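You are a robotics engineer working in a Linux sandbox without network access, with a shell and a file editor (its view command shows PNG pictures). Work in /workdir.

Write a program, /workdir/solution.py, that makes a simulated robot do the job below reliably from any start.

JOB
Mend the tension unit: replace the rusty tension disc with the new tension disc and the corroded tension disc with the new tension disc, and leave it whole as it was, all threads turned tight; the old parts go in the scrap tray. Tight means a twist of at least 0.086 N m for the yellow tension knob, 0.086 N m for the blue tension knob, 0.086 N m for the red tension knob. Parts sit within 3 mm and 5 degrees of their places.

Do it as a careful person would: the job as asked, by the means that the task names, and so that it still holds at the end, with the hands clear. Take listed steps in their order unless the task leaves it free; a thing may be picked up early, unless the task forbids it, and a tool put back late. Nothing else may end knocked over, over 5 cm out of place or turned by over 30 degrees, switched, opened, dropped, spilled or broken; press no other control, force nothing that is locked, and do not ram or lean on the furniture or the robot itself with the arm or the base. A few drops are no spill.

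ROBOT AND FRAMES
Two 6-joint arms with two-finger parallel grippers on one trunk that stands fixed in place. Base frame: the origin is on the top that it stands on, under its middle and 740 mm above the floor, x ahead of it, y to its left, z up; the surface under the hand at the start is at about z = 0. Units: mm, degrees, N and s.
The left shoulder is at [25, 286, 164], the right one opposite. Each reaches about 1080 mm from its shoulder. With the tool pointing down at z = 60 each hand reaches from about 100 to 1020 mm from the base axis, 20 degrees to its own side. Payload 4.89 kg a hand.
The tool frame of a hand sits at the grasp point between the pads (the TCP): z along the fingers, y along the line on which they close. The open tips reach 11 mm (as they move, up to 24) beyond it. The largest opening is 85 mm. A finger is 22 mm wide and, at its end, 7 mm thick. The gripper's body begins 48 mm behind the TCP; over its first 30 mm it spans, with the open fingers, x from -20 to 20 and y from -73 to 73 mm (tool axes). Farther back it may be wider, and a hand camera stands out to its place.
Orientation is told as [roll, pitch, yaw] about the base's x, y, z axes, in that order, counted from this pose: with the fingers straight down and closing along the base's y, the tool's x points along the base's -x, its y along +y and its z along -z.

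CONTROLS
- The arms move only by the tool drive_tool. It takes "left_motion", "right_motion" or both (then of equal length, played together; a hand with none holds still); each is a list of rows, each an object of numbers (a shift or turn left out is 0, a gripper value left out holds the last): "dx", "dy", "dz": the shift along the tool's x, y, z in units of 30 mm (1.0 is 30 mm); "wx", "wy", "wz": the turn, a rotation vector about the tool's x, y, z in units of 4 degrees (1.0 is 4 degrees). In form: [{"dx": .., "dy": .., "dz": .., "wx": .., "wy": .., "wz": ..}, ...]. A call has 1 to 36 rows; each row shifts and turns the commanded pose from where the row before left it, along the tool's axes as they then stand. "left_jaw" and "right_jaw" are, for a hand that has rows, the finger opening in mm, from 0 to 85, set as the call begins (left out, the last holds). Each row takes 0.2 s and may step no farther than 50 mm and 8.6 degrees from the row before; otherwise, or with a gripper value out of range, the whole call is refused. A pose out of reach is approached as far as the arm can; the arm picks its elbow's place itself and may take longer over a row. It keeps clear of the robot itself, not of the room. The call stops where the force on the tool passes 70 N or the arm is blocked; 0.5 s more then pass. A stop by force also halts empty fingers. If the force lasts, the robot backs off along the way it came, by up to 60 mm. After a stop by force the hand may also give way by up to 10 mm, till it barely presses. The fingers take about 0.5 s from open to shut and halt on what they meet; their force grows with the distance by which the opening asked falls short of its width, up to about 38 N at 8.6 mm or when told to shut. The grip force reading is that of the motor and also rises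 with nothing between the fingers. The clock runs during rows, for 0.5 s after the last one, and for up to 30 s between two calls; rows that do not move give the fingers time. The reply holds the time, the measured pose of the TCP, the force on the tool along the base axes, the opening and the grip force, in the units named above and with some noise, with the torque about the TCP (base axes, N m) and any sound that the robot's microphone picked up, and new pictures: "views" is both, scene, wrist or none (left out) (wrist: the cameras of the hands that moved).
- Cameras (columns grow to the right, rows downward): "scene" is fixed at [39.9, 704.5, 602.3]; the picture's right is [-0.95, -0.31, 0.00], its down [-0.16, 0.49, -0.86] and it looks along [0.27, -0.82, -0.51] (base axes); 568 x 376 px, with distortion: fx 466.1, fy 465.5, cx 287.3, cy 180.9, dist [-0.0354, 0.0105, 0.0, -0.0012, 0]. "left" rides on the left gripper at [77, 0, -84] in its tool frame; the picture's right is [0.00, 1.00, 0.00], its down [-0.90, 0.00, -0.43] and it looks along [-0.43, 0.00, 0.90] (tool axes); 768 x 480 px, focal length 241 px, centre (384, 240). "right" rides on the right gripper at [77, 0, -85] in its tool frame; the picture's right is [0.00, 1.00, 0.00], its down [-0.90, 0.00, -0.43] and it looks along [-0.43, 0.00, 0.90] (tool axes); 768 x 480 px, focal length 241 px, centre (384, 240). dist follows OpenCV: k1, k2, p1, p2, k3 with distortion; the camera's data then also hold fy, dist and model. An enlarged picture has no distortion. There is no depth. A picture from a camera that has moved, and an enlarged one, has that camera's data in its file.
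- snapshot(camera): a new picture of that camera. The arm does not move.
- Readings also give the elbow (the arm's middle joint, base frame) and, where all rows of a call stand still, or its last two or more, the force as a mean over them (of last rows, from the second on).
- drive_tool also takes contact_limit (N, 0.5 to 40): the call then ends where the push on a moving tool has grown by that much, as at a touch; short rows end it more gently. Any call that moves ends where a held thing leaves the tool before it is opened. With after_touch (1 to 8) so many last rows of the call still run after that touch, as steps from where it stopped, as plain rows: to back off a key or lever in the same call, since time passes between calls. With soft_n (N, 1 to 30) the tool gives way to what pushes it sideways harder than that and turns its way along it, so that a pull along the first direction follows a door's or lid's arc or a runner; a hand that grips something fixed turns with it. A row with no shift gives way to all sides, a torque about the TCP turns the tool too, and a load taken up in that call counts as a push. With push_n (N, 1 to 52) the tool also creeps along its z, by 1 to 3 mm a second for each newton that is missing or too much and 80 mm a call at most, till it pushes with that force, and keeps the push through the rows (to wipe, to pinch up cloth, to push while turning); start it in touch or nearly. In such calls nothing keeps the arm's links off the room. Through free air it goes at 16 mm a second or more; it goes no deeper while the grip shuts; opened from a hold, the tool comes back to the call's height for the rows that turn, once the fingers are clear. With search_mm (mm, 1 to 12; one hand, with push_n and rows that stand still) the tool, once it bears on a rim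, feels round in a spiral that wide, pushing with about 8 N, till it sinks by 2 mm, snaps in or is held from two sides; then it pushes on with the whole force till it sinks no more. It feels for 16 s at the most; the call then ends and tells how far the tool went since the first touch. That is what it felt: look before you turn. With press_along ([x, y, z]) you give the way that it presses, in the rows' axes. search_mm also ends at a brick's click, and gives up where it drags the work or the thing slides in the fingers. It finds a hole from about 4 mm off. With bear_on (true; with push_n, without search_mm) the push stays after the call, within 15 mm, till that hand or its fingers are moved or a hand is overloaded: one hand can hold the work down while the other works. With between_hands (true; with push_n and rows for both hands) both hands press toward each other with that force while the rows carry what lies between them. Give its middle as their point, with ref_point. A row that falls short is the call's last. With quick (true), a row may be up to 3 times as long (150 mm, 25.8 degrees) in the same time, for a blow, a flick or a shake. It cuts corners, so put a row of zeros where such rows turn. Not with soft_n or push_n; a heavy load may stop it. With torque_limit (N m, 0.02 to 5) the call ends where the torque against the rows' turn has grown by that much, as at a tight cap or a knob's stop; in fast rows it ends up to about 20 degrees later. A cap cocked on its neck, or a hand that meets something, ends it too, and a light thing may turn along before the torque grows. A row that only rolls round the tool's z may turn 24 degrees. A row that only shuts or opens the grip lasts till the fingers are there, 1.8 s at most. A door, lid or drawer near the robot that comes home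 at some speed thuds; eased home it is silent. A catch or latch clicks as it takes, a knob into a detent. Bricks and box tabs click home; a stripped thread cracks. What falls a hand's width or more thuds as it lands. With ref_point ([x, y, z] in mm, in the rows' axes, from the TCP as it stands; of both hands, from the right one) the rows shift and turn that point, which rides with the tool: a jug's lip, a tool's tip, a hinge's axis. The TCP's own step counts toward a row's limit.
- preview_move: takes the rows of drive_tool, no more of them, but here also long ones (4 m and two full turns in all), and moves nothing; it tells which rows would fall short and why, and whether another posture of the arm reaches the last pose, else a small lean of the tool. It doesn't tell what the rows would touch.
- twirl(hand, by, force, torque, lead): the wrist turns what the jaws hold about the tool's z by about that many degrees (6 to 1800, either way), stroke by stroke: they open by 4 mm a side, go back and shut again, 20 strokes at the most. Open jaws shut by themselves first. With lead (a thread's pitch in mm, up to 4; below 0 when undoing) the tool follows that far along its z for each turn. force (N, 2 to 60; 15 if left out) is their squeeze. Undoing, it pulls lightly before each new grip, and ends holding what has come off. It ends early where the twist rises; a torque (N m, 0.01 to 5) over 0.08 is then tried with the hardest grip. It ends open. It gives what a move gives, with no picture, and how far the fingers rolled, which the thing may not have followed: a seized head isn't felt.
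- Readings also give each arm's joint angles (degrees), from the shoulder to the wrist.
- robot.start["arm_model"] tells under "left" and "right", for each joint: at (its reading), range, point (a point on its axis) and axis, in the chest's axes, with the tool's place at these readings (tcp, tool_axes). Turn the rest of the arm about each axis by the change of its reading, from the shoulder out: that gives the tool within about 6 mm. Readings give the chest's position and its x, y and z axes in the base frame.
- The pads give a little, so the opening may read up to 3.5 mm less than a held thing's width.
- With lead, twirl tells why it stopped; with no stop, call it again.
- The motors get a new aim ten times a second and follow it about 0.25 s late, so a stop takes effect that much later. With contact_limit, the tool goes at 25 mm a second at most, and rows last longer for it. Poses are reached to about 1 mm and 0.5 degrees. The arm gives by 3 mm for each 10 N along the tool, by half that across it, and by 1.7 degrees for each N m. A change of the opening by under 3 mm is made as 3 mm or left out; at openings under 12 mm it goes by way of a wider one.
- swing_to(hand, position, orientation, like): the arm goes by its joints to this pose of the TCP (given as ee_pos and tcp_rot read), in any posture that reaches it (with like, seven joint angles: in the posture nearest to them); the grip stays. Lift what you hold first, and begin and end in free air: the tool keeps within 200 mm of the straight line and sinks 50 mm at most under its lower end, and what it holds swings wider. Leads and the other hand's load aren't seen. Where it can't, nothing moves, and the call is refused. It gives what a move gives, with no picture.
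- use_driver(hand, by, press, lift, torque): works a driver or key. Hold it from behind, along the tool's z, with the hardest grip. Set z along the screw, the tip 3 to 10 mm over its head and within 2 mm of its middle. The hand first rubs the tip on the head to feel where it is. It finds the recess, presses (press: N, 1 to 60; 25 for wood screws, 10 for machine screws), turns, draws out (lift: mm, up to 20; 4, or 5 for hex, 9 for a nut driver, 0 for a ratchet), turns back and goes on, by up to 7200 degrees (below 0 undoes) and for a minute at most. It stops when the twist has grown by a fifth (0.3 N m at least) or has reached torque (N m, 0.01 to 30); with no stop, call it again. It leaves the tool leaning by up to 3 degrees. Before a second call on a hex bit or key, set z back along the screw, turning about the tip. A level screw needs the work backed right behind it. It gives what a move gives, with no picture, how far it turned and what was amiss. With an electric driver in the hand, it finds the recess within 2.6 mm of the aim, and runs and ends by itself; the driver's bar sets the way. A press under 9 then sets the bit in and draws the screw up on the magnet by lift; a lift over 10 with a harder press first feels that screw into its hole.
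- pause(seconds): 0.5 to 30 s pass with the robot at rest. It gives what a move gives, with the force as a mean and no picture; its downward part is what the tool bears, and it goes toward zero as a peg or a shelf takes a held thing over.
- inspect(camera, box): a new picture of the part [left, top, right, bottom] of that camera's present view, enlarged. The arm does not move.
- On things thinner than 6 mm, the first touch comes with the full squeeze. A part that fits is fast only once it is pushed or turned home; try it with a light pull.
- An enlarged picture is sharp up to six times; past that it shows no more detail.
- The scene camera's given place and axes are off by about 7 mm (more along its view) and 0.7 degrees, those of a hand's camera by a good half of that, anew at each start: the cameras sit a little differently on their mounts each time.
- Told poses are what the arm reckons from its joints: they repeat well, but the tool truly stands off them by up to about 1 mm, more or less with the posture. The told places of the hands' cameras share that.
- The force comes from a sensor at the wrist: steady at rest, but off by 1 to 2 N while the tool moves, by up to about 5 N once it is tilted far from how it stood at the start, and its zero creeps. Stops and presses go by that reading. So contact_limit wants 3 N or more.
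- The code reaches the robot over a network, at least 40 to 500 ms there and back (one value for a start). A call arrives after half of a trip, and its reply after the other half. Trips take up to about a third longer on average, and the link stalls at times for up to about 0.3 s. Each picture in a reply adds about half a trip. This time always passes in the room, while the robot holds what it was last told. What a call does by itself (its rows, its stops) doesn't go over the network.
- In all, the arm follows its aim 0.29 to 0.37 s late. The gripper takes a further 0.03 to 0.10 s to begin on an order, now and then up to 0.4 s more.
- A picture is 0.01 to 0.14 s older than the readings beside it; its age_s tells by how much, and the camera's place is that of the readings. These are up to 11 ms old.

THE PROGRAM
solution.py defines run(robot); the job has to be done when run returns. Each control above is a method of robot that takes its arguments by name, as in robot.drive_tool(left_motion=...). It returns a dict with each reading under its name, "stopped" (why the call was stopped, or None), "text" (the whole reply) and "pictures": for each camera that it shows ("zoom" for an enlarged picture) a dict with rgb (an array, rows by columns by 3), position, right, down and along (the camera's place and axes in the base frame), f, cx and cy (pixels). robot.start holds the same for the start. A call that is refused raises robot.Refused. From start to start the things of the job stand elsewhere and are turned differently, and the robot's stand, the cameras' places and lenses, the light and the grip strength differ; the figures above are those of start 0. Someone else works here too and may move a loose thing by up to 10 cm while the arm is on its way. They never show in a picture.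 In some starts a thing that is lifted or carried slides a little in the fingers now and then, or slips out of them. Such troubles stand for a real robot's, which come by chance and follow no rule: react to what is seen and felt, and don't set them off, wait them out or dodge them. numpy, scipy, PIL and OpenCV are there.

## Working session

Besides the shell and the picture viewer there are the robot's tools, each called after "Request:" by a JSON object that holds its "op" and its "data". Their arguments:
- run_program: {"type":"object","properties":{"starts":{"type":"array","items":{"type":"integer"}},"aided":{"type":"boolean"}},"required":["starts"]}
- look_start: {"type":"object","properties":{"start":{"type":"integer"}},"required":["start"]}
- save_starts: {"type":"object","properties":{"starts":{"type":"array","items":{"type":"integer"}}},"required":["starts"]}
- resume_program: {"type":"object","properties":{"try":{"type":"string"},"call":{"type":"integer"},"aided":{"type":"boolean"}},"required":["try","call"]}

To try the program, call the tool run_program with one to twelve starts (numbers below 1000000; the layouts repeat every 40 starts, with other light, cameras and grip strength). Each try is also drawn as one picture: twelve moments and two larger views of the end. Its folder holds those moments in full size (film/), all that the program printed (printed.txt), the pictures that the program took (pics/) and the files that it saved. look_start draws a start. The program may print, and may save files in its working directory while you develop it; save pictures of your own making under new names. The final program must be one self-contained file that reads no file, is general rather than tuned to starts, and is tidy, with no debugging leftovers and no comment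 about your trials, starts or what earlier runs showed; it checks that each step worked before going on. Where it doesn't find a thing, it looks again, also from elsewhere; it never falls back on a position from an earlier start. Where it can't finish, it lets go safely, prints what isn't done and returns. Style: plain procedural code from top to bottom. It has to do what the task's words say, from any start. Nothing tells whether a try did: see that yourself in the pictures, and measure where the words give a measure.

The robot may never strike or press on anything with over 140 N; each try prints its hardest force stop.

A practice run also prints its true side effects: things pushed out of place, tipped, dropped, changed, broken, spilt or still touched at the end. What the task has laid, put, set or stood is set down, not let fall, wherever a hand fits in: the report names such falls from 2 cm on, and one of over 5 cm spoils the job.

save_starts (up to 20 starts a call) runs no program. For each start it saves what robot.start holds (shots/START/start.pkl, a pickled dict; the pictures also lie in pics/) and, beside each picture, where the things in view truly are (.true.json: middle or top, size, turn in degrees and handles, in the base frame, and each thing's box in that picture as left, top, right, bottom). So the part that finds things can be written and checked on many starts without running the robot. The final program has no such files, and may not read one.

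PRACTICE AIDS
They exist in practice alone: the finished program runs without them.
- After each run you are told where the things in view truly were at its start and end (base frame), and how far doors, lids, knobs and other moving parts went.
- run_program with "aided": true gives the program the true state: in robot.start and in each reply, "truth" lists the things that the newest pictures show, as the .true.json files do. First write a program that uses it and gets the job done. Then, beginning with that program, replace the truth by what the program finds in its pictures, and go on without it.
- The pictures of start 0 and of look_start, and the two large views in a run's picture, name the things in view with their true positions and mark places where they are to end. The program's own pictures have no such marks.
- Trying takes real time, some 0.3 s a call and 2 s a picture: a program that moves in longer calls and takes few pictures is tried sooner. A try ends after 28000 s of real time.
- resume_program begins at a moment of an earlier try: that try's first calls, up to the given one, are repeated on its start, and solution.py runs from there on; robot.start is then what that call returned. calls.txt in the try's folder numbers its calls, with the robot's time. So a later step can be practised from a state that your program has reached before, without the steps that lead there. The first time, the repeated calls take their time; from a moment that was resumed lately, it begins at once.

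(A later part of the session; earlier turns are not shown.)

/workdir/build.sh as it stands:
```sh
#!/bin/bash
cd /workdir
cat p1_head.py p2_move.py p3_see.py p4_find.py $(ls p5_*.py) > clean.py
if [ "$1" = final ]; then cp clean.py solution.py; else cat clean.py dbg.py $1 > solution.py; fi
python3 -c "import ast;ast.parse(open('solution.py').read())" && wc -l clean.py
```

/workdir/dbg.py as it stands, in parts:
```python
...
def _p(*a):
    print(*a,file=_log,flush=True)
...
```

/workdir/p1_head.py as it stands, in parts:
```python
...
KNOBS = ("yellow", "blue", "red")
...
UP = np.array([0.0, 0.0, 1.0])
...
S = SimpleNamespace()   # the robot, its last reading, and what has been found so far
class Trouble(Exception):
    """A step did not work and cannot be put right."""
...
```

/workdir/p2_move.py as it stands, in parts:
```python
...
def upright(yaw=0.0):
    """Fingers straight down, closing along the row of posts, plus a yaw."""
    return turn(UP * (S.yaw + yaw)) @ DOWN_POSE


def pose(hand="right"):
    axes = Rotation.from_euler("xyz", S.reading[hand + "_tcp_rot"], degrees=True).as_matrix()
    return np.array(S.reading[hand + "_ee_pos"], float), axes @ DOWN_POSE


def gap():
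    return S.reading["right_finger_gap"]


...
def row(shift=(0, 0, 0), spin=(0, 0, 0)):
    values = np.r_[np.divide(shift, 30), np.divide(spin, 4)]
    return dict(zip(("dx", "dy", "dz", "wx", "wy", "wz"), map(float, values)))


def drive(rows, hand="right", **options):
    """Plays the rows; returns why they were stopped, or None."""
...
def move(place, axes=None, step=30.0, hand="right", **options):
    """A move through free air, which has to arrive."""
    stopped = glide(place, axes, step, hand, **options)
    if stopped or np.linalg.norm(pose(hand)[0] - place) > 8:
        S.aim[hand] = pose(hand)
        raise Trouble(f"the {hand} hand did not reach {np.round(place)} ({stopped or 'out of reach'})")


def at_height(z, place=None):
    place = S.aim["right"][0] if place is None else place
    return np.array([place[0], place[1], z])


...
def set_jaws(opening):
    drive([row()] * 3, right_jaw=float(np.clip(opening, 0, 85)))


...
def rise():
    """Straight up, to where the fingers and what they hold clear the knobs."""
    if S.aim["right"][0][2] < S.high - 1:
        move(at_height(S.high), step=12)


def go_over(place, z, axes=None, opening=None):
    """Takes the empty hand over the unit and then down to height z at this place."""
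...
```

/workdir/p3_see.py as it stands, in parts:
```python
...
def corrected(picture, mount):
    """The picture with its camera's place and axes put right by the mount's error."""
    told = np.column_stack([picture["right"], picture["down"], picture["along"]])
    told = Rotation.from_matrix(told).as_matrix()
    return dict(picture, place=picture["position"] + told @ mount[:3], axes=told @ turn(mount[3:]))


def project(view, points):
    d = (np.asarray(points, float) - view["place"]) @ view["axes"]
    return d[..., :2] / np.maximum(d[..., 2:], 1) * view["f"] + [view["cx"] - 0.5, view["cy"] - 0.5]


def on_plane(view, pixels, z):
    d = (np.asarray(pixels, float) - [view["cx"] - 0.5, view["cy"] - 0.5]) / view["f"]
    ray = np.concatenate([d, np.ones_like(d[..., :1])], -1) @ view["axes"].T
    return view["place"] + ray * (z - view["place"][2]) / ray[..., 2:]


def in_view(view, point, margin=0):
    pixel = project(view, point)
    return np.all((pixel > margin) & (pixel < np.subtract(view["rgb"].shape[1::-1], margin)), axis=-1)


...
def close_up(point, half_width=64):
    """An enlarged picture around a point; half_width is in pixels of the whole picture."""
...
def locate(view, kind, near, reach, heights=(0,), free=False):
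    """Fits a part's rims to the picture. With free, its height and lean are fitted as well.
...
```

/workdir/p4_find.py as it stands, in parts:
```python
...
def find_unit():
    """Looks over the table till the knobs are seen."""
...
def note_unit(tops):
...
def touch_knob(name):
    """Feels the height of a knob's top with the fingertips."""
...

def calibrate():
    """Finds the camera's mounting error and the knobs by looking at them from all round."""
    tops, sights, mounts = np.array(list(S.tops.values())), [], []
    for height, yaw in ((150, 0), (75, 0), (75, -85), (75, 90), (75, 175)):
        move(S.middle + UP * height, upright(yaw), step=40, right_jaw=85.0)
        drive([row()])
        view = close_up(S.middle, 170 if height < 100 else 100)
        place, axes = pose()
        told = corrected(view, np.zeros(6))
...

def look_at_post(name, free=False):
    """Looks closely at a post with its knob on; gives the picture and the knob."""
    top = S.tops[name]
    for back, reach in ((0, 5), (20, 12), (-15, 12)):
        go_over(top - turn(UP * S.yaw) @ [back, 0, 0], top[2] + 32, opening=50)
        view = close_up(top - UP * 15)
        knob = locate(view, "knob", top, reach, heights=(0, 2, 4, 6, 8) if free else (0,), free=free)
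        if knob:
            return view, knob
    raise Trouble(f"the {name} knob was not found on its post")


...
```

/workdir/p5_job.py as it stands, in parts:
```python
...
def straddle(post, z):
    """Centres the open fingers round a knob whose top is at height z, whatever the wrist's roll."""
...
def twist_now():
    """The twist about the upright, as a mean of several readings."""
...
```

```bash
cd /workdir && cut -c1-180 runs/012_start5/log.txt | sed -n 150,310p
```

```text
    twist_now() = 0.063
    twist_now() = 0.067
    twist_now() = 0.067
    twist_now() = 0.080
    twist_now() = 0.103
    twist_now() = 0.117
    twist_now() = 0.113
    twist_now() = 0.140
    . #308 t=875.8 [270.9, 24.6, 105.5] [0.2, 0.1, 120.3] F [-0.5, 0.0, 0.3] gap 38.4 
  > old_discs_on(yellow) t=877.5
    locate(view#312, knob, [270.7, 25.02, 94.75], 5) = {top=[270.53, 25.76, 94.75], axis=[-0.0, -0.0, 1.0], seen=0.714, score=0.781}
    disc_state(view#312, [270.53, 25.76, 60.75]) = None
    disc_state(view#312, [270.53, 25.76, 56.75]) = None
  old_discs_on() = {}
> replace_disc(corroded, red, 3) t=883.0
  > touch_knob(red) t=883.0
    . #316 t=891.6 [270.8, -104.7, 119.1] [0.0, 0.1, 0.5] F [-0.5, 0.2, 0.5] gap 13.7 stopped in row 14 (right hand): 
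  touch_knob() = 95.148
  > free_spots(3) t=893.0
  free_spots() = [[383.47, -38.95, 9.05], [381.47, -96.95, 9.05], [381.47, 19.05, 9.05]]
  locate(view#322, knob, [270.59, -104.83, 95.15], 5) = {top=[270.58, -104.0, 95.15], axis=[-0.0, -0.0, 1.0], seen=0.906, score=0.800}
  > unscrew({name=red knob, top=[270.58, -104.0, 95.15], offset=None, axis=None}) t=898.9
    twirl() = [None, -720.000]
    twirl() = [None, -720.000]
    twirl() = [None, -720.000]
      . #333 t=1111.4 [268.4, -104.9, 117.7] [0.0, -0.4, -170.0] F [-0.1, -0.4, -1.0] gap 24.9 it has come off its thread and is still held
    twirl() = [it has come off its thread and is still held, -190.000]
  > park({name=red knob, top=[268.4, -104.9, 106.88], offset=[0.08, 0.0, 10.82], axis=[-0.01, 0.0, -1.0]}, [383.47, -38.95, 9.05]) t=1111.4
    > set_down({name=red knob, top=[268.4, -104.9, 106.88], offset=[0.08, 0.0, 10.82], axis=[-0.01, 0.0, -1.0]}, [383.47, -38.95, 9.05]) t=1123.0
      > look_in_hand({name=red knob, top=[268.4, -104.9, 106.88], offset=[0.08, 0.0, 10.82], axis=[-0.01, 0.0, -1.0]}) t=1123.0
        locate(view#338, knob, [383.4, -38.95, 56.23], 10) = {top=[381.64, -38.73, 57.14], axis=[0.01, 0.0, 1.0], seen=0.974, score=0.871}
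      look_in_hand() = {top=[381.64, -38.73, 57.14], axis=[0.01, 0.0, 1.0], seen=0.974, score=0.871}
      . #341 t=1129.9 [385.7, -38.8, 36.0] [0.0, 0.1, 0.8] F [0.0, 0.0, 0.1] gap 24.9 stopped in row 8 (right hand): 
      . #342 t=1131.8 [385.6, -38.8, 36.0] [0.0, 0.1, 0.8] F [-0.2, 0.1, -0.5] gap 34.8 
      locate(view#344, knob, [383.85, -38.58, 25.05], 10) = {top=[384.45, -38.39, 25.05], axis=[-0.0, -0.0, 1.0], seen=0.797, score=0.844}
    set_down() = True
  > pick({name=red post's spring, top=[270.58, -104.0, 79.15], offset=None, axis=None}) t=1133.4
    . #351 t=1146.8 [270.6, -103.9, 89.0] [-0.1, -0.1, 0.5] F [-0.1, -0.3, -0.5] gap 16.3 
  > park({name=red post's spring, top=[270.58, -104.0, 79.15], offset=[0.03, -0.09, 9.85], axis=[-0.0, -0.0, -1.0]}, [381.47, -96.95, 9.05]) t=1146.8
    > set_down({name=red post's spring, top=[270.58, -104.0, 79.15], offset=[0.03, -0.09, 9.85], axis=[-0.0, -0.0, -1.0]}, [381.47, -96.95, 9.05]) t=1154.4
      > look_in_hand({name=red post's spring, top=[270.58, -104.0, 79.15], offset=[0.03, -0.09, 9.85], axis=[-0.0, -0.0, -1.0]}) t=1154.4
        locate(view#356, spring, [381.44, -97.04, 57.2], 10) = {top=[379.97, -96.71, 58.19], axis=[0.0, 0.0, 1.0], seen=0.953, score=0.863}
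      look_in_hand() = {top=[379.97, -96.71, 58.19], axis=[0.0, 0.0, 1.0], seen=0.953, score=0.863}
      . #359 t=1161.3 [383.3, -97.6, 37.0] [-0.1, -0.1, 0.5] F [-0.2, 0.2, -0.1] gap 16.3 stopped in row 8 (right hand): 
      . #360 t=1163.1 [383.3, -97.6, 36.9] [-0.1, -0.1, 0.5] F [-0.2, 0.2, -0.8] gap 26.4 
      locate(view#362, spring, [381.82, -97.37, 27.05], 10) = {top=[382.94, -97.22, 27.05], axis=[-0.0, -0.0, 1.0], seen=1.000, score=0.885}
    set_down() = True
  > pick({name=red post's upper disc, top=[270.58, -104.0, 61.15], offset=None, axis=None}) t=1164.7
    . #369 t=1177.2 [270.3, -104.4, 80.5] [-0.1, -0.1, 0.5] F [-0.9, -0.2, -0.8] gap 29.6 
  > park({name=red post's upper disc, top=[270.58, -104.0, 61.15], offset=[-0.25, 0.43, 19.35], axis=[-0.0, -0.0, -1.0]}, [381.47, 19.05, 9.05]) t=1177.2
    > set_down({name=red post's upper disc, top=[270.58, -104.0, 61.15], offset=[-0.25, 0.43, 19.35], axis=[-0.0, -0.0, -1.0]}, [381.47, 19.05, 9.05]) t=1186.1
      > look_in_hand({name=red post's upper disc, top=[270.58, -104.0, 61.15], offset=[-0.25, 0.43, 19.35], axis=[-0.0, -0.0, -1.0]}) t=1186.1
        locate(view#374, disc, [381.72, 19.48, 47.7], 10) = {top=[380.42, 19.26, 48.31], axis=[-0.0, 0.0, 1.0], seen=0.911, score=0.863}
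      look_in_hand() = {top=[380.42, 19.26, 48.31], axis=[-0.0, 0.0, 1.0], seen=0.911, score=0.863}
      . #377 t=1193.3 [383.0, 17.5, 32.5] [-0.1, -0.1, 0.5] F [-0.2, -0.1, 0.1] gap 29.6 stopped in row 9 (right hand): 
      . #378 t=1195.2 [383.0, 17.5, 32.5] [-0.1, -0.1, 0.5] F [-0.7, 0.1, -0.4] gap 39.5 
      locate(view#380, disc, [381.98, 17.68, 13.05], 10) = {top=[382.75, 17.99, 13.05], axis=[-0.0, -0.0, 1.0], seen=0.646, score=0.905}
    set_down() = True
  tray_in(view#383) = {place=[289.51, 171.32, 31.05], long=149.091, short=115.339, angle=0.475}
  > pick({name=corroded disc, top=[270.58, -104.0, 57.15], offset=None, axis=None}) t=1202.0
    . #391 t=1215.4 [271.1, -104.1, 76.1] [0.2, 0.1, 0.5] F [-0.8, -0.5, -0.4] gap 30.0 
  > scrap({name=corroded disc, top=[270.58, -104.0, 57.15], offset=[0.48, 0.04, 18.95], axis=[0.0, 0.0, -1.0]}) t=1215.4
    tray_in(view#397) = {place=[285.73, 175.14, 31.05], long=139.583, short=110.044, angle=0.360}
    > set_down({name=corroded disc, top=[270.58, -104.0, 57.15], offset=[0.48, 0.04, 18.95], axis=[0.0, 0.0, -1.0]}, [315.73, 175.33, 13.05]) t=1229.1
      > look_in_hand({name=corroded disc, top=[270.58, -104.0, 57.15], offset=[0.48, 0.04, 18.95], axis=[0.0, 0.0, -1.0]}) t=1229.1
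        locate(view#399, disc, [315.24, 175.36, 48.09], 10) = {top=[313.79, 175.45, 49.1], axis=[0.0, -0.04, 1.0], seen=0.656, score=0.712}
      look_in_hand() = {top=[313.79, 175.45, 49.1], axis=[0.0, -0.04, 1.0], seen=0.656, score=0.712}
      . #402 t=1236.2 [318.4, 175.7, 36.9] [-2.1, 0.0, 0.4] F [-0.8, 0.1, -0.1] gap 29.6 stopped in row 9 (right hand): 
      . #403 t=1238.0 [318.4, 175.7, 36.8] [-2.1, 0.0, 0.4] F [-0.8, 0.6, -0.9] gap 39.5 
      locate(view#405, disc, [316.47, 175.17, 17.05], 10) = {top=[317.27, 175.32, 17.05], axis=[-0.0, 0.0, 1.0], seen=0.568, score=0.777}
    set_down() = True
  > find_new_disc() t=1239.5
    locate(view#409, disc, [371.82, -279.58, 25.05], 8) = {top=[373.07, -280.72, 25.05], axis=[-0.0, 0.0, 1.0], seen=0.688, score=0.824}
  find_new_disc() = [373.07, -280.72, 25.05]
  > pick({name=new disc, top=[373.07, -280.72, 25.05], offset=None, axis=None}) t=1245.0
    locate(view#412, disc, [373.07, -280.72, 25.05], 10) = {top=[370.7, -279.39, 25.05], axis=[-0.0, -0.0, 1.0], seen=0.661, score=0.882}
    . #416 t=1257.8 [370.5, -279.2, 44.2] [0.0, 0.2, 0.5] F [-0.4, -0.2, -0.4] gap 30.0 
  > thread_on({name=new disc, top=[370.7, -279.39, 25.05], offset=[-0.27, -0.19, 19.15], axis=[0.0, -0.0, -1.0]}, red, 57.148) t=1257.8
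    > look_in_hand({name=new disc, top=[370.7, -279.39, 25.05], offset=[-0.27, -0.19, 19.15], axis=[0.0, -0.0, -1.0]}) t=1266.7
      locate(view#421, disc, [270.85, -104.19, 115.9], 10) = {top=[270.11, -103.79, 116.94], axis=[-0.01, -0.01, 1.0], seen=0.844, score=0.863}
    look_in_hand() = {top=[270.11, -103.79, 116.94], axis=[-0.01, -0.01, 1.0], seen=0.844, score=0.863}
    . #426 t=1274.9 [270.6, -104.1, 112.8] [-0.1, 0.2, 0.5] F [-1.0, -0.1, -0.4] gap 30.0 stopped in row 7 (right hand): 
    . #427 t=1283.1 [270.6, -104.7, 76.2] [-0.1, 0.2, 0.5] F [-0.4, 0.4, 0.3] gap 30.0 ght hand): it sank and bears again, or is held from two sides; the com
    . #428 t=1284.9 [270.6, -104.7, 76.2] [-0.1, 0.2, 0.5] F [-0.5, 0.3, -0.8] gap 39.5 
  > pick({name=red post's upper disc, top=[382.75, 17.99, 13.05], offset=[1.05, 0.23, 18.74], axis=[0.0, 0.0, -1.0]}) t=1284.9
    locate(view#432, disc, [382.75, 17.99, 13.05], 10) = {top=[382.94, 18.12, 13.05], axis=[-0.0, -0.0, 1.0], seen=0.672, score=0.909}
    . #439 t=1301.8 [382.8, 18.2, 32.8] [-0.1, 0.2, 0.5] F [-0.2, 0.2, -0.3] gap 29.6 
  > thread_on({name=red post's upper disc, top=[382.94, 18.12, 13.05], offset=[-0.2, -0.05, 19.75], axis=[0.0, -0.0, -1.0]}, red, 61.148) t=1301.8
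    > look_in_hand({name=red post's upper disc, top=[382.94, 18.12, 13.05], offset=[-0.2, -0.05, 19.75], axis=[0.0, -0.0, -1.0]}) t=1310.4
      locate(view#444, disc, [270.79, -104.05, 115.3], 10) = {top=[269.76, -103.77, 116.34], axis=[-0.01, 0.0, 1.0], seen=0.854, score=0.842}
    look_in_hand() = {top=[269.76, -103.77, 116.34], axis=[-0.01, 0.0, 1.0], seen=0.854, score=0.842}
    . #453 t=1323.4 [271.5, -104.9, 113.6] [-0.1, 0.2, 0.5] F [-1.1, 0.1, -0.9] gap 29.6 stopped in row 6 (right hand): 
    . #454 t=1331.5 [270.5, -104.7, 80.9] [-0.1, 0.2, 0.5] F [-0.7, 0.3, 0.0] gap 29.6 ght hand): it sank and bears again, or is held from two sides; the com
    . #455 t=1333.5 [270.6, -104.6, 80.9] [-0.1, 0.2, 0.5] F [-0.4, 0.3, -0.5] gap 39.5 
  > pick({name=red post's spring, top=[382.94, -97.22, 27.05], offset=[1.5, 0.26, 8.86], axis=[-0.0, 0.0, -1.0]}) t=1333.5
    locate(view#459, spring, [382.94, -97.22, 27.05], 10) = {top=[383.08, -97.24, 27.05], axis=[-0.0, -0.0, 1.0], seen=0.995, score=0.877}
    . #464 t=1348.2 [382.7, -97.0, 37.0] [-0.1, -0.3, 0.5] F [-0.4, 0.5, -1.0] gap 16.7 
  > thread_on({name=red post's spring, top=[383.08, -97.24, 27.05], offset=[-0.33, -0.23, 9.95], axis=[-0.01, -0.0, -1.0]}, red, 79.148) t=1348.2
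    > look_in_hand({name=red post's spring, top=[383.08, -97.24, 27.05], offset=[-0.33, -0.23, 9.95], axis=[-0.01, -0.0, -1.0]}) t=1355.7
      locate(view#469, spring, [270.91, -104.23, 125.09], 10) = {top=[269.67, -103.75, 126.42], axis=[0.0, 0.0, 1.0], seen=0.938, score=0.790}
    look_in_hand() = {top=[269.67, -103.75, 126.42], axis=[0.0, 0.0, 1.0], seen=0.938, score=0.790}
    . #478 t=1368.4 [271.5, -103.8, 117.8] [0.0, 0.1, 0.5] F [-0.8, 0.2, -0.7] gap 16.7 stopped in row 6 (right hand): 
    . #479 t=1377.1 [269.0, -104.6, 88.8] [-0.2, -0.4, 0.5] F [1.1, 0.1, -0.1] gap 16.7 ght hand): it sank and bears again, or is held from two sides; the com
    . #480 t=1379.0 [269.0, -104.6, 88.8] [-0.2, -0.3, 0.5] F [0.0, 0.1, -1.3] gap 26.4 
  > pick({name=red knob, top=[384.45, -38.39, 25.05], offset=[1.83, 0.25, 9.91], axis=[-0.01, 0.0, -1.0]}) t=1379.0
    locate(view#484, knob, [384.45, -38.39, 25.05], 10) = {top=[384.71, -38.3, 25.05], axis=[-0.0, -0.0, 1.0], seen=0.807, score=0.829}
    . #488 t=1392.2 [384.9, -37.9, 36.2] [-0.1, 0.1, 0.5] F [-0.5, 0.2, -0.7] gap 24.9 
  > thread_on({name=red knob, top=[384.71, -38.3, 25.05], offset=[0.17, -0.38, 11.15], axis=[0.0, -0.0, -1.0]}, red, 101.548) t=1392.2
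    > look_in_hand({name=red knob, top=[384.71, -38.3, 25.05], offset=[0.17, -0.38, 11.15], axis=[0.0, -0.0, -1.0]}) t=1400.2
      locate(view#493, knob, [270.42, -104.39, 123.89], 10) = {top=[269.34, -103.78, 124.85], axis=[-0.0, 0.0, 1.0], seen=0.969, score=0.869}
    look_in_hand() = {top=[269.34, -103.78, 124.85], axis=[-0.0, 0.0, 1.0], seen=0.969, score=0.869}
    . #503 t=1414.4 [272.3, -103.7, 117.8] [-0.1, -0.1, 0.5] F [-0.5, -0.1, -0.4] gap 24.9 stopped in row 7 (right hand): 
    . #504 t=1420.0 [270.1, -105.2, 112.3] [0.0, 0.1, 0.5] F [-0.8, 0.2, -0.1] gap 24.9 ght hand): it sank and bears again, or is held from two sides; the com
    . #505 t=1421.8 [270.1, -105.3, 112.3] [0.0, 0.1, 0.5] F [-0.7, 0.3, -0.5] gap 34.8 
  > screw_down(red) t=1421.8
    twirl() = [None, 720.000]
    twirl() = [None, 720.000]
    twirl() = [None, 720.000]
      . #516 t=1599.4 [270.6, -105.0, 106.6] [-0.1, 0.2, -7.1] F [0.1, -0.2, -0.7] gap 37.6 the twist at the wrist rose to the torque asked for
    twirl() = [the twist at the wrist rose to the torque asked for, 7.000]
    > touch_knob(red) t=1599.4
      . #520 t=1608.3 [271.0, -103.9, 119.0] [-0.1, 0.2, 0.5] F [0.1, -0.1, -0.3] gap 13.7 stopped in row 16 (right hand): 
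    touch_knob() = 95.048
  > tighten(red) t=1609.7
    twist_now() = 0.000
    . #527 t=1623.2 [270.4, -104.7, 105.9] [0.2, 0.1, 150.6] F [-2.9, -4.2, 0.5] gap 24.3 
    twist_now() = 0.007
    twist_now() = 0.087
    twist_now() = 0.100
    twist_now() = 0.090
    twist_now() = 0.077
    twist_now() = 0.123
    twist_now() = 0.130
    twist_now() = 0.130
    twist_now() = 0.147
    . #565 t=1673.7 [271.1, -103.8, 106.3] [0.0, 0.1, 126.7] F [-0.2, 0.1, -0.8] gap 38.4 
  > old_discs_on(red) t=1675.4
    locate(view#569, knob, [270.58, -104.0, 95.15], 5) = {top=[269.64, -102.71, 95.15], axis=[-0.0, -0.0, 1.0], seen=0.943, score=0.792}
    disc_state(view#569, [269.64, -102.71, 61.15]) = None
    disc_state(view#569, [269.64, -102.71, 57.15]) = None
  old_discs_on() = {}
> tighten(blue) t=1680.8
  twist_now() = 0.023
  . #578 t=1698.6 [270.7, -39.0, 105.9] [-0.2, 0.1, 150.5] F [2.1, 3.4, -0.9] gap 24.9 
  twist_now() = 0.053
  twist_now() = 0.047
  twist_now() = 0.043
  twist_now() = 0.110
  twist_now() = 0.110
  twist_now() = 0.120
  twist_now() = 0.140
  twist_now() = 0.143
  twist_now() = 0.143
  twist_now() = 0.137
  twist_now() = 0.153
  twist_now() = 0.167
  . #627 t=1764.0 [270.1, -39.4, 105.9] [-0.1, 0.2, 118.6] F [-1.0, 0.4, -0.8] gap 37.6 
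> withdraw() t=1765.6
mount [-2.65  0.31 -2.15 -0.13  0.06  0.  ] real 3500
```

```bash
cd /workdir/runs && for d in 010_*; do echo $d; ls -l --time-style=full-iso $d | awk '{print $7,$9}' | cut -c1-8,19- | tr '\n' ' '; echo; tail -1 $d/calls.txt; done; ps aux | head -20; free -g; cat /workdir/lib1.py | head -80
```

```text
010_start0
  00:00:00 calls.txt 00:18:18 film 00:00:00 film.png 00:18:04 log.pkl 00:18:04 pics 00:17:59 printed.txt 00:17:05 solution.py 00:17:15 z02_cal.png 00:17:16 z03_cal.png 00:17:19 z04_cal.png 00:17:25 z05_cal.png 00:17:28 z06_cal.png 00:17:31 z07_cal.png 00:17:34 z08_cal_yellow.png 00:17:36 z09_rim_yellow.png 00:17:38 z10_cal_blue.png 00:17:40 z11_rim_blue.png 00:17:41 z12_cal_red.png 00:17:43 z13_rim_red.png 
41 58.3 s snapshot
010_start17
  00:00:00 calls.txt 00:18:31 film 00:00:00 film.png 00:18:18 log.pkl 00:18:18 pics 00:18:12 printed.txt 00:17:06 solution.py 00:17:18 z02_cal.png 00:17:20 z03_cal.png 00:17:23 z04_cal.png 00:17:30 z05_cal.png 00:17:33 z06_cal.png 00:17:37 z07_cal.png 00:17:41 z08_cal_yellow.png 00:17:43 z09_rim_yellow.png 00:17:46 z10_cal_blue.png 00:17:48 z11_rim_blue.png 00:17:50 z12_cal_red.png 00:17:52 z13_rim_red.png 
41 72.8 s snapshot
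010_start23
  00:00:00 calls.txt 00:18:08 film 00:00:00 film.png 00:17:55 log.pkl 00:17:55 pics 00:17:50 printed.txt 00:16:54 solution.py 00:17:03 z02_cal.png 00:17:05 z03_cal.png 00:17:08 z04_cal.png 00:17:14 z05_cal.png 00:17:17 z06_cal.png 00:17:20 z07_cal.png 00:17:23 z08_cal_yellow.png 00:17:25 z09_rim_yellow.png 00:17:27 z10_cal_blue.png 00:17:29 z11_rim_blue.png 00:17:31 z12_cal_red.png 00:17:32 z13_rim_red.png 
41 59.2 s snapshot
010_start33
  00:00:00 calls.txt 00:18:17 film 00:00:00 film.png 00:18:04 log.pkl 00:18:04 pics 00:17:59 printed.txt 00:16:55 solution.py 00:17:05 z02_cal.png 00:17:08 z03_cal.png 00:17:11 z04_cal.png 00:17:18 z05_cal.png 00:17:21 z06_cal.png 00:17:24 z07_cal.png 00:17:28 z08_cal_yellow.png 00:17:30 z09_rim_yellow.png 00:17:32 z10_cal_blue.png 00:17:35 z11_rim_blue.png 00:17:37 z12_cal_red.png 00:17:39 z13_rim_red.png 
41 73.3 s snapshot
010_start5
  00:00:00 calls.txt 00:18:17 film 00:00:00 film.png 00:18:04 log.pkl 00:18:03 pics 00:17:58 printed.txt 00:16:55 solution.py 00:17:05 z02_cal.png 00:17:07 z03_cal.png 00:17:11 z04_cal.png 00:17:17 z05_cal.png 00:17:20 z06_cal.png 00:17:23 z07_cal.png 00:17:27 z08_cal_yellow.png 00:17:29 z09_rim_yellow.png 00:17:31 z10_cal_blue.png 00:17:34 z11_rim_blue.png 00:17:36 z12_cal_red.png 00:17:39 z13_rim_red.png 
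41 72.2 s snapshot
010_start9
  00:00:00 calls.txt 00:18:11 film 00:00:00 film.png 00:17:58 log.pkl 00:17:58 pics 00:17:53 printed.txt 00:16:54 solution.py 00:17:04 z02_cal.png 00:17:06 z03_cal.png 00:17:09 z04_cal.png 00:17:15 z05_cal.png 00:17:18 z06_cal.png 00:17:21 z07_cal.png 00:17:24 z08_cal_yellow.png 00:17:26 z09_rim_yellow.png 00:17:28 z10_cal_blue.png 00:17:30 z11_rim_blue.png 00:17:32 z12_cal_red.png 00:17:34 z13_rim_red.png 
41 63.7 s snapshot
USER       PID %CPU %MEM    VSZ   RSS TTY      STAT START   TIME COMMAND
root         1  0.2  0.3  64952 12860 ?        S<Ll Dec29   0:39 /process_api --firecracker-init --addr 0.0.0.0:2024 --max-ws-buffer-size 32768 --block-local-connections --log-vsock-port 5002 --control-vsock-port 5001 --listen-vsock-port 2024 --tcp-readiness-only --auth-required
root         2  0.0  0.0      0     0 ?        S    Dec29   0:00 [kthreadd]
root         3  0.0  0.0      0     0 ?        S    Dec29   0:00 [pool_workqueue_release]
root         4  0.0  0.0      0     0 ?        I<   Dec29   0:00 [kworker/R-rcu_gp]
root         5  0.0  0.0      0     0 ?        I<   Dec29   0:00 [kworker/R-sync_wq]
root         6  0.0  0.0      0     0 ?        I<   Dec29   0:00 [kworker/R-kvfree_rcu_reclaim]
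root         7  0.0  0.0      0     0 ?        I<   Dec29   0:00 [kworker/R-slub_flushwq]
root         8  0.0  0.0      0     0 ?        I<   Dec29   0:00 [kworker/R-netns]
root        10  0.0  0.0      0     0 ?        I<   Dec29   0:00 [kworker/0:0H-kblockd]
root        13  0.0  0.0      0     0 ?        I<   Dec29   0:00 [kworker/R-mm_percpu_wq]
root        14  0.0  0.0      0     0 ?        S    Dec29   0:00 [ksoftirqd/0]
root        15  0.0  0.0      0     0 ?        I    Dec29   0:01 [rcu_preempt]
root        16  0.0  0.0      0     0 ?        S    Dec29   0:00 [rcu_exp_par_gp_kthread_worker/0]
root        17  0.0  0.0      0     0 ?        S    Dec29   0:00 [rcu_exp_gp_kthread_worker]
root        18  0.0  0.0      0     0 ?        S    Dec29   0:00 [migration/0]
root        19  0.0  0.0      0     0 ?        I<   Dec29   0:00 [kworker/R-vmap_drain]
root        20  0.0  0.0      0     0 ?        I<   Dec29   0:00 [kworker/R-vmap_drain_helpers]
root        21  0.0  0.0      0     0 ?        S    Dec29   0:00 [cpuhp/0]
root        22  0.0  0.0      0     0 ?        S    Dec29   0:00 [cpuhp/1]
               total        used        free      shared  buff/cache   available
Mem:               3           0           3           0           0           3
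Swap:              0           0           0
import numpy as np, cv2, pickle
from scipy.spatial.transform import Rotation as Rot
R0=np.diag([-1.,1,-1])
def rot_of(rpy): return Rot.from_euler('xyz',rpy,degrees=True).as_matrix()@R0
class S: pass
st=S(); st.aim={}; st.log=[]; st.h='right'; st.verbose=False
def pose(h=None):
    h=h or st.h
    return np.array(st.r[h+'_ee_pos'],float),rot_of(st.r[h+'_tcp_rot'])
def init(robot):
    st.robot=robot; st.r=robot.start
    for h in('left','right'): st.aim[h]=pose(h)
def extra(r):
    return ' | '.join(l for l in r['text'].split('\n') if not l.startswith(('left_','right_','chest','clock','right joints')))
def rep(tag):
    r=st.r;h=st.h
    print(tag,'t',r['clock'],r[h+'_ee_pos'],r[h+'_tcp_rot'],'F',r[h+'_ft_force'],'Tz',r[h+'_wrist_torque'][2],'gap',r[h+'_finger_gap'],r[h+'_gripper_force'],extra(r)[:150])
def send(h,rows,**kw):
    while rows:
        st.r=st.robot.drive_tool(**{h+'_motion':rows[:36]},**kw); rows=rows[36:]
        if st.r['stopped']:
            st.aim[h]=pose(h); break
    return st.r
def row(d,w): return dict(zip(('dx','dy','dz','wx','wy','wz'),[float(x) for x in np.r_[d/30,w/4]]))
def move(p,yaw=0,step=30,h=None,jaw=None,still=0,**kw):
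    h=h or st.h
    p=np.array(p,float); p0,Ra=st.aim[h]; Rb=rot_of((0,0,yaw)) if yaw is not None else Ra
    rv=Rot.from_matrix(Ra.T@Rb).as_rotvec()
    j7=st.r[h+'_joint angles'][6]; sg=1 if h=='right' else -1
    if abs(rv[2])>0.1 and abs(j7+sg*np.degrees(rv[2]))>172: rv=rv*(1-2*np.pi/np.linalg.norm(rv))
    n=int(max(1,np.ceil(np.linalg.norm(p-p0)/step),np.ceil(np.degrees(np.linalg.norm(rv))/8)))
    rows=[row((Ra@Rot.from_rotvec(rv*k/n).as_matrix()).T@(p-p0)/n,np.degrees(rv)/n) for k in range(n)]+[{}]*still
    if jaw is not None: kw[h+'_jaw']=jaw
    st.aim[h]=(p,Rb)
    return send(h,rows,**kw)
def settle(tol=0.3):
    h=st.h; p,R=st.aim[h]
    for k in range(10):
        q,Q=pose(); e=p-q; w=np.degrees(Rot.from_matrix(Q.T@R).as_rotvec())
        if np.abs(e).max()<tol+0.03*k and np.abs(w).max()<0.45: break
        send(h,[row(0.6*R.T@e,0.6*w*(np.abs(w)>0.25))])
    rep('settled %d %s'%(k,np.round(e,1)))
def jaw(g,n=3):
    send(st.h,[{}]*n,**{st.h+'_jaw':g}); rep('jaw %s'%g)
def proj(pic,P):
    d=np.array(P,float)-pic['position']
    z=d@pic['along']
    return np.array([pic['cx']+pic['f']*(d@pic['right'])/z,pic['cy']+pic['f']*(d@pic['down'])/z])
def cam():
    p,R=pose()
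    return dict(position=p+R@[77,0,-85],right=R@[0,1,0],down=R@[-.903,0,-.43],along=R@[-.43,0,.903],f=241,cx=384,cy=240)
def zoom(P,tag,half=64):
    u,v=proj(cam(),P)
    r=st.robot.inspect(camera=st.h,box=[int(u-half),int(v-half*0.625),int(u+half),int(v+half*0.625)])
    pic=r['pictures']['zoom']
    st.log.append(dict(tag=tag,pic=pic,pose=pose(),P=np.array(P,float),truth=r.get('truth'),gap=st.r[st.h+'_finger_gap']))
    cv2.imwrite('z%02d_%s.png'%(len(st.log),tag),pic['rgb'][...,::-1])
    near=sorted(r.get('truth') or [],key=lambda t:np.linalg.norm(np.array(t.get('centre',[0,0,0]))-P))[:2]
    if st.verbose: print('   zoom',tag,[(t['name'][:12],t['centre'],t['yaw'],t['tilt']) for t in near if 'centre' in t])
    return pic
def dump(): pickle.dump(st.log,open('log.pkl','wb'))
def inhand(tag):
    p,R=pose(); zoom(p+R@[0,0,19],tag)
def twirl(**kw):
    st.r=st.robot.twirl(hand=st.h,**kw); st.aim[st.h]=pose(); rep('twirl'); return st.r
def touch(z,lim=4,step=1.5):
    p=st.aim[st.h][0]
    move([p[0],p[1],z],step=step,contact_limit=lim); rep('touch')
def up(z,step=8,**kw):
    p=st.aim[st.h][0]; move([p[0],p[1],z],yaw=None,step=step,**kw); rep('z%.1f'%z)
```

```bash
cd /workdir && python3 - <<'E'
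import re
s=open('p4_find.py').read()
a=s.index('def calibrate():'); b=s.index('def look_at_post(')
new='''def sight_knobs(place, yaw, half_width, around):
    """Looks from a place; gives the picture with the pixel of each knob's top that it shows."""
    go_over(place, place[2], upright(yaw), opening=85)
    drive([row()])
    view, sights = close_up(around, half_width), []
    for index, top in enumerate(S.tops.values()):
        knob = in_view(view, top, 40) and locate(view, "knob", top, 14, heights=(-10, -5, 0, 5, 10), free=True)
        if knob:
            sights.append(SimpleNamespace(view=view, index=index, pixel=project(view, knob.top), pose=pose()))
    return sights


def fit_mount(sights, z):
    """The mounting error and knob places with which all sightings agree."""
    if len({id(sight.view) for sight in sights}) < 4 or len({sight.index for sight in sights}) < 3:
        raise Trouble("the knobs were not seen well enough to calibrate the camera")

    def misses(x):
        seen = [on_plane(corrected(s.view, x[:6]), s.pixel, z)[:2] - x[6:].reshape(3, 2)[s.index] for s in sights]
        return np.concatenate(seen + [x[:3] * 0.01, x[3:6] * 0.1])

    first = np.r_[S.mount, np.array(list(S.tops.values()))[:, :2].ravel()]
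    x = least_squares(misses, first, loss="soft_l1", f_scale=0.2).x
    note_unit(np.column_stack([x[6:].reshape(3, 2), np.full(3, z)]))
    S.mount = x[:6]
    cameras = [(corrected(s.view, S.mount), *s.pose) for s in sights]
    S.camera = (np.mean([axes.T @ (view["place"] - place) for view, place, axes in cameras], axis=0),
                Rotation.from_matrix([axes.T @ view["axes"] for view, _, axes in cameras]).mean().as_matrix())


def calibrate():
    """Finds the camera's mounting error and the knobs by looking at them from all round."""
    sights = sight_knobs(S.middle + UP * 150, 0, 100, S.middle)
    for yaw in (0, -85, 90, 175):
        sights += sight_knobs(S.middle + UP * 75, yaw, 170, S.middle)
    fit_mount(sights, S.middle[2])
    z = touch_knob(KNOBS[1])
    fit_mount(sights, z)
    for top in S.tops.values():
        sights += sight_knobs(top + UP * 22, 0, 64, top) + sight_knobs(top + UP * 22, 0, 200, S.middle)
    fit_mount(sights, z)


'''
open('p4_find.py','w').write(s[:a]+new+s[b:])
E
cat > x1.py <<'E'

def tru(tag):
    v=S.robot.inspect(camera='right',box=[284,140,484,265])
    t=[(x['name'][:6],x.get('centre'),x.get('yaw')) for x in (v.get('truth') or []) if 'knob' in x['name'] ]
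    r=S.reading
    _p('%-14s'%tag,'t',r['clock'],r['right_ee_pos'],r['right_tcp_rot'],'F',r['right_ft_force'],'T',r['right_wrist_torque'][2],'gap',gap(),(r['stopped'] or '')[:40],[x for x in t if x[0].startswith('blue')])
def rep(tag):
    r=S.reading
    _p('%-14s'%tag,'t',r['clock'],r['right_ee_pos'],r['right_tcp_rot'],'F',r['right_ft_force'],'T',r['right_wrist_torque'][2],'gap',gap(),(r['stopped'] or '')[:60])
def roll(deg,step,**k):
    n=int(np.ceil(abs(deg)/step))
    drive([row(spin=(0,0,deg/n))]*n,**k); S.aim['right']=pose()
def mend(to_do):
    for hand in ("left", "right"):
        move(at_height(380, S.aim[hand][0]), hand=hand)
    move([350, 620, 380], hand="left", step=45)
    note_unit(find_unit())
    calibrate()
    _p('mount',S.mount.round(2),S.camera[0].round(2))
    post='blue'
    S.tops[post]=look_at_post(post)[1].top
    go_over(S.tops[post], S.high, upright(150), opening=38)
    straddle(post, S.tops[post][2]); tru('straddle')
    _p('zero',twist_now())
    set_jaws(0); tru('shut')
    drive([row()]*4,soft_n=1); S.aim['right']=pose(); tru('soft')
    for lim in (0.08,0.04,0.04,0.04):
        roll(40,1.5,torque_limit=lim); tru('lim %.2f'%lim); _p(twist_now())
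    set_jaws(36); tru('open'); _p(twist_now())
    roll(-60,24); roll(330-(150-S.reading['right_tcp_rot'][2])%360-10,24); tru('wound')
    for k,opt in enumerate([{},{},dict(soft_n=2),dict(soft_n=2),dict(soft_n=4,quick=False)]):
        set_jaws(16); rep('shut')
        j=S.reading['right_joint angles'][6]
        roll(-160-j,24,**opt); tru('undo %s'%opt)
        set_jaws(34); rep('open')
        roll(320,24); rep('back')
    roll(-320,24)
    for k,opt in enumerate([dict(torque_limit=0.08),dict(torque_limit=0.08,soft_n=2),dict(torque_limit=0.08),dict(torque_limit=0.08),dict(torque_limit=0.08),dict(torque_limit=0.08)]):
        set_jaws(16); rep('shut')
        try: roll(320,24 if k<4 else 12,**opt)
        except S.robot.Refused as e: _p('refused',e); roll(320,24)
        tru('do %s'%opt)
        st=S.reading['stopped']
        if st: _p(twist_now())
        set_jaws(34); rep('open')
        j=S.reading['right_joint angles'][6]
        roll(-160-j,24); rep('back')
    rise()
E
./build.sh x1.py
```

```text
840 clean.py
```

Request:
{"op": "run_program", "data": {"starts": [5,9], "aided": true}}

```text
start 5: the program ran to its end; ended at 279 s after 161 calls; force stops 0; side effects: none; picture: runs/013_start5/film.png
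truly, at the start (base frame, mm): tension disc middle [370.0, -210.0, 23.0], turned -90.0 degrees; tension disc middle [270.0, 25.0, 59.0], turned -90.0 degrees; tension spring middle [270.0, 25.0, 70.0], turned -90.0 degrees; tension disc middle [270.0, -40.0, 55.0], turned -90.0 degrees; tension disc middle [270.0, -40.0, 59.0], turned -90.0 degrees; tension spring middle [270.0, -40.0, 70.0], turned -90.0 degrees; tension disc middle [370.0, -280.0, 23.0], turned -90.0 degrees; tension disc middle [270.0, -105.0, 59.0], turned -90.0 degrees; tension spring middle [270.0, -105.0, 70.0], turned -90.0 degrees; yellow tension knob middle [270.0, 25.0, 87.0], turned -90.0 degrees; blue tension knob middle [270.0, -40.0, 87.0], turned -90.0 degrees; red tension knob middle [270.0, -105.0, 87.0], turned -90.0 degrees; rusty tension disc middle [270.0, 25.0, 55.0], turned -90.0 degrees; corroded tension disc middle [270.0, -105.0, 55.0], turned -90.0 degrees; tray top [290.0, 175.0, 13.0], turned 0.0 degrees; tension unit leaflet middle [584.0, -61.0, 133.0], turned -86.0 degrees
truly, at the end (base frame, mm): tension disc middle [370.0, -210.0, 23.0], turned -90.0 degrees; tension disc middle [270.0, 25.0, 59.0], turned -90.0 degrees; tension spring middle [270.0, 25.0, 70.0], turned -90.0 degrees; tension disc middle [270.0, -40.0, 55.0], turned -90.0 degrees; tension disc middle [270.0, -40.0, 59.0], turned -90.0 degrees; tension spring middle [270.0, -40.0, 70.0], turned -90.0 degrees; tension disc middle [370.0, -280.0, 23.0], turned -90.0 degrees; tension disc middle [270.0, -105.0, 59.0], turned -90.0 degrees; tension spring middle [270.0, -105.0, 70.0], turned -90.0 degrees; yellow tension knob middle [270.0, 25.0, 87.0], turned -90.0 degrees; blue tension knob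 middle [270.0, -40.0, 87.0], turned -91.0 degrees; red tension knob middle [270.0, -105.0, 87.0], turned -90.0 degrees; rusty tension disc middle [270.0, 25.0, 55.0], turned -90.0 degrees; tray top [290.0, 175.0, 13.0], turned 0.0 degrees; tension bracket middle [270.0, -40.0, 50.0], turned -90.0 degrees; repair board middle [310.0, -40.0, 15.0], turned -90.0 degrees
The tension unit is mended.

start 9: the program crashed; ended at 243 s after 159 calls; force stops 0; side effects: none; picture: runs/013_start9/film.png
truly, at the start (base frame, mm): tension disc middle [420.0, -60.0, 23.0], turned -90.0 degrees; tension disc middle [320.0, 175.0, 59.0], turned -90.0 degrees; tension spring middle [320.0, 175.0, 70.0], turned -90.0 degrees; tension disc middle [320.0, 110.0, 55.0], turned -90.0 degrees; tension disc middle [320.0, 110.0, 59.0], turned -90.0 degrees; tension spring middle [320.0, 110.0, 70.0], turned -90.0 degrees; tension disc middle [420.0, -130.0, 23.0], turned -90.0 degrees; tension disc middle [320.0, 45.0, 59.0], turned -90.0 degrees; tension spring middle [320.0, 45.0, 70.0], turned -90.0 degrees; yellow tension knob middle [320.0, 175.0, 87.0], turned -90.0 degrees; blue tension knob middle [320.0, 110.0, 87.0], turned -90.0 degrees; red tension knob middle [320.0, 45.0, 87.0], turned -90.0 degrees; rusty tension disc middle [320.0, 175.0, 55.0], turned -90.0 degrees; corroded tension disc middle [320.0, 45.0, 55.0], turned -90.0 degrees; tray top [340.0, 325.0, 13.0], turned 0.0 degrees; tension unit leaflet middle [619.0, 96.0, 133.0], turned -90.0 degrees
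truly, at the end (base frame, mm): tension disc middle [420.0, -60.0, 23.0], turned -90.0 degrees; tension disc middle [320.0, 175.0, 59.0], turned -90.0 degrees; tension spring middle [320.0, 175.0, 70.0], turned -90.0 degrees; tension disc middle [320.0, 110.0, 55.0], turned -90.0 degrees; tension disc middle [320.0, 110.0, 59.0], turned -90.0 degrees; tension spring middle [320.0, 110.0, 70.0], turned -90.0 degrees; tension disc middle [420.0, -130.0, 23.0], turned -90.0 degrees; tension disc middle [320.0, 45.0, 59.0], turned -90.0 degrees; tension spring middle [320.0, 45.0, 70.0], turned -90.0 degrees; yellow tension knob middle [320.0, 175.0, 87.0], turned -90.0 degrees; blue tension knob middle [320.0, 110.0, 87.0], turned -87.0 degrees; red tension knob middle [320.0, 45.0, 87.0], turned -90.0 degrees; rusty tension disc middle [320.0, 175.0, 55.0], turned -90.0 degrees; corroded tension disc middle [320.0, 45.0, 55.0], turned -90.0 degrees; tray top [340.0, 325.0, 13.0], turned 0.0 degrees; tension bracket middle [320.0, 110.0, 50.0], turned -90.0 degrees
Traceback (most recent call last):
  File "solution.py", line 892, in run
    try: _run(spy)
         ~~~~^^^^^
  File "solution.py", line 836, in run
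    mend(to_do)
    ~~~~^^^^^^^
  File "solution.py", line 941, in mend
    roll(-160-j,24); rep('back')
    ~~~~^^^^^^^^^^^
  File "solution.py", line 906, in roll
    drive([row(spin=(0,0,deg/n))]*n,**k); S.aim['right']=pose()
                         ~~~^~
ZeroDivisionError: float division by zero
```

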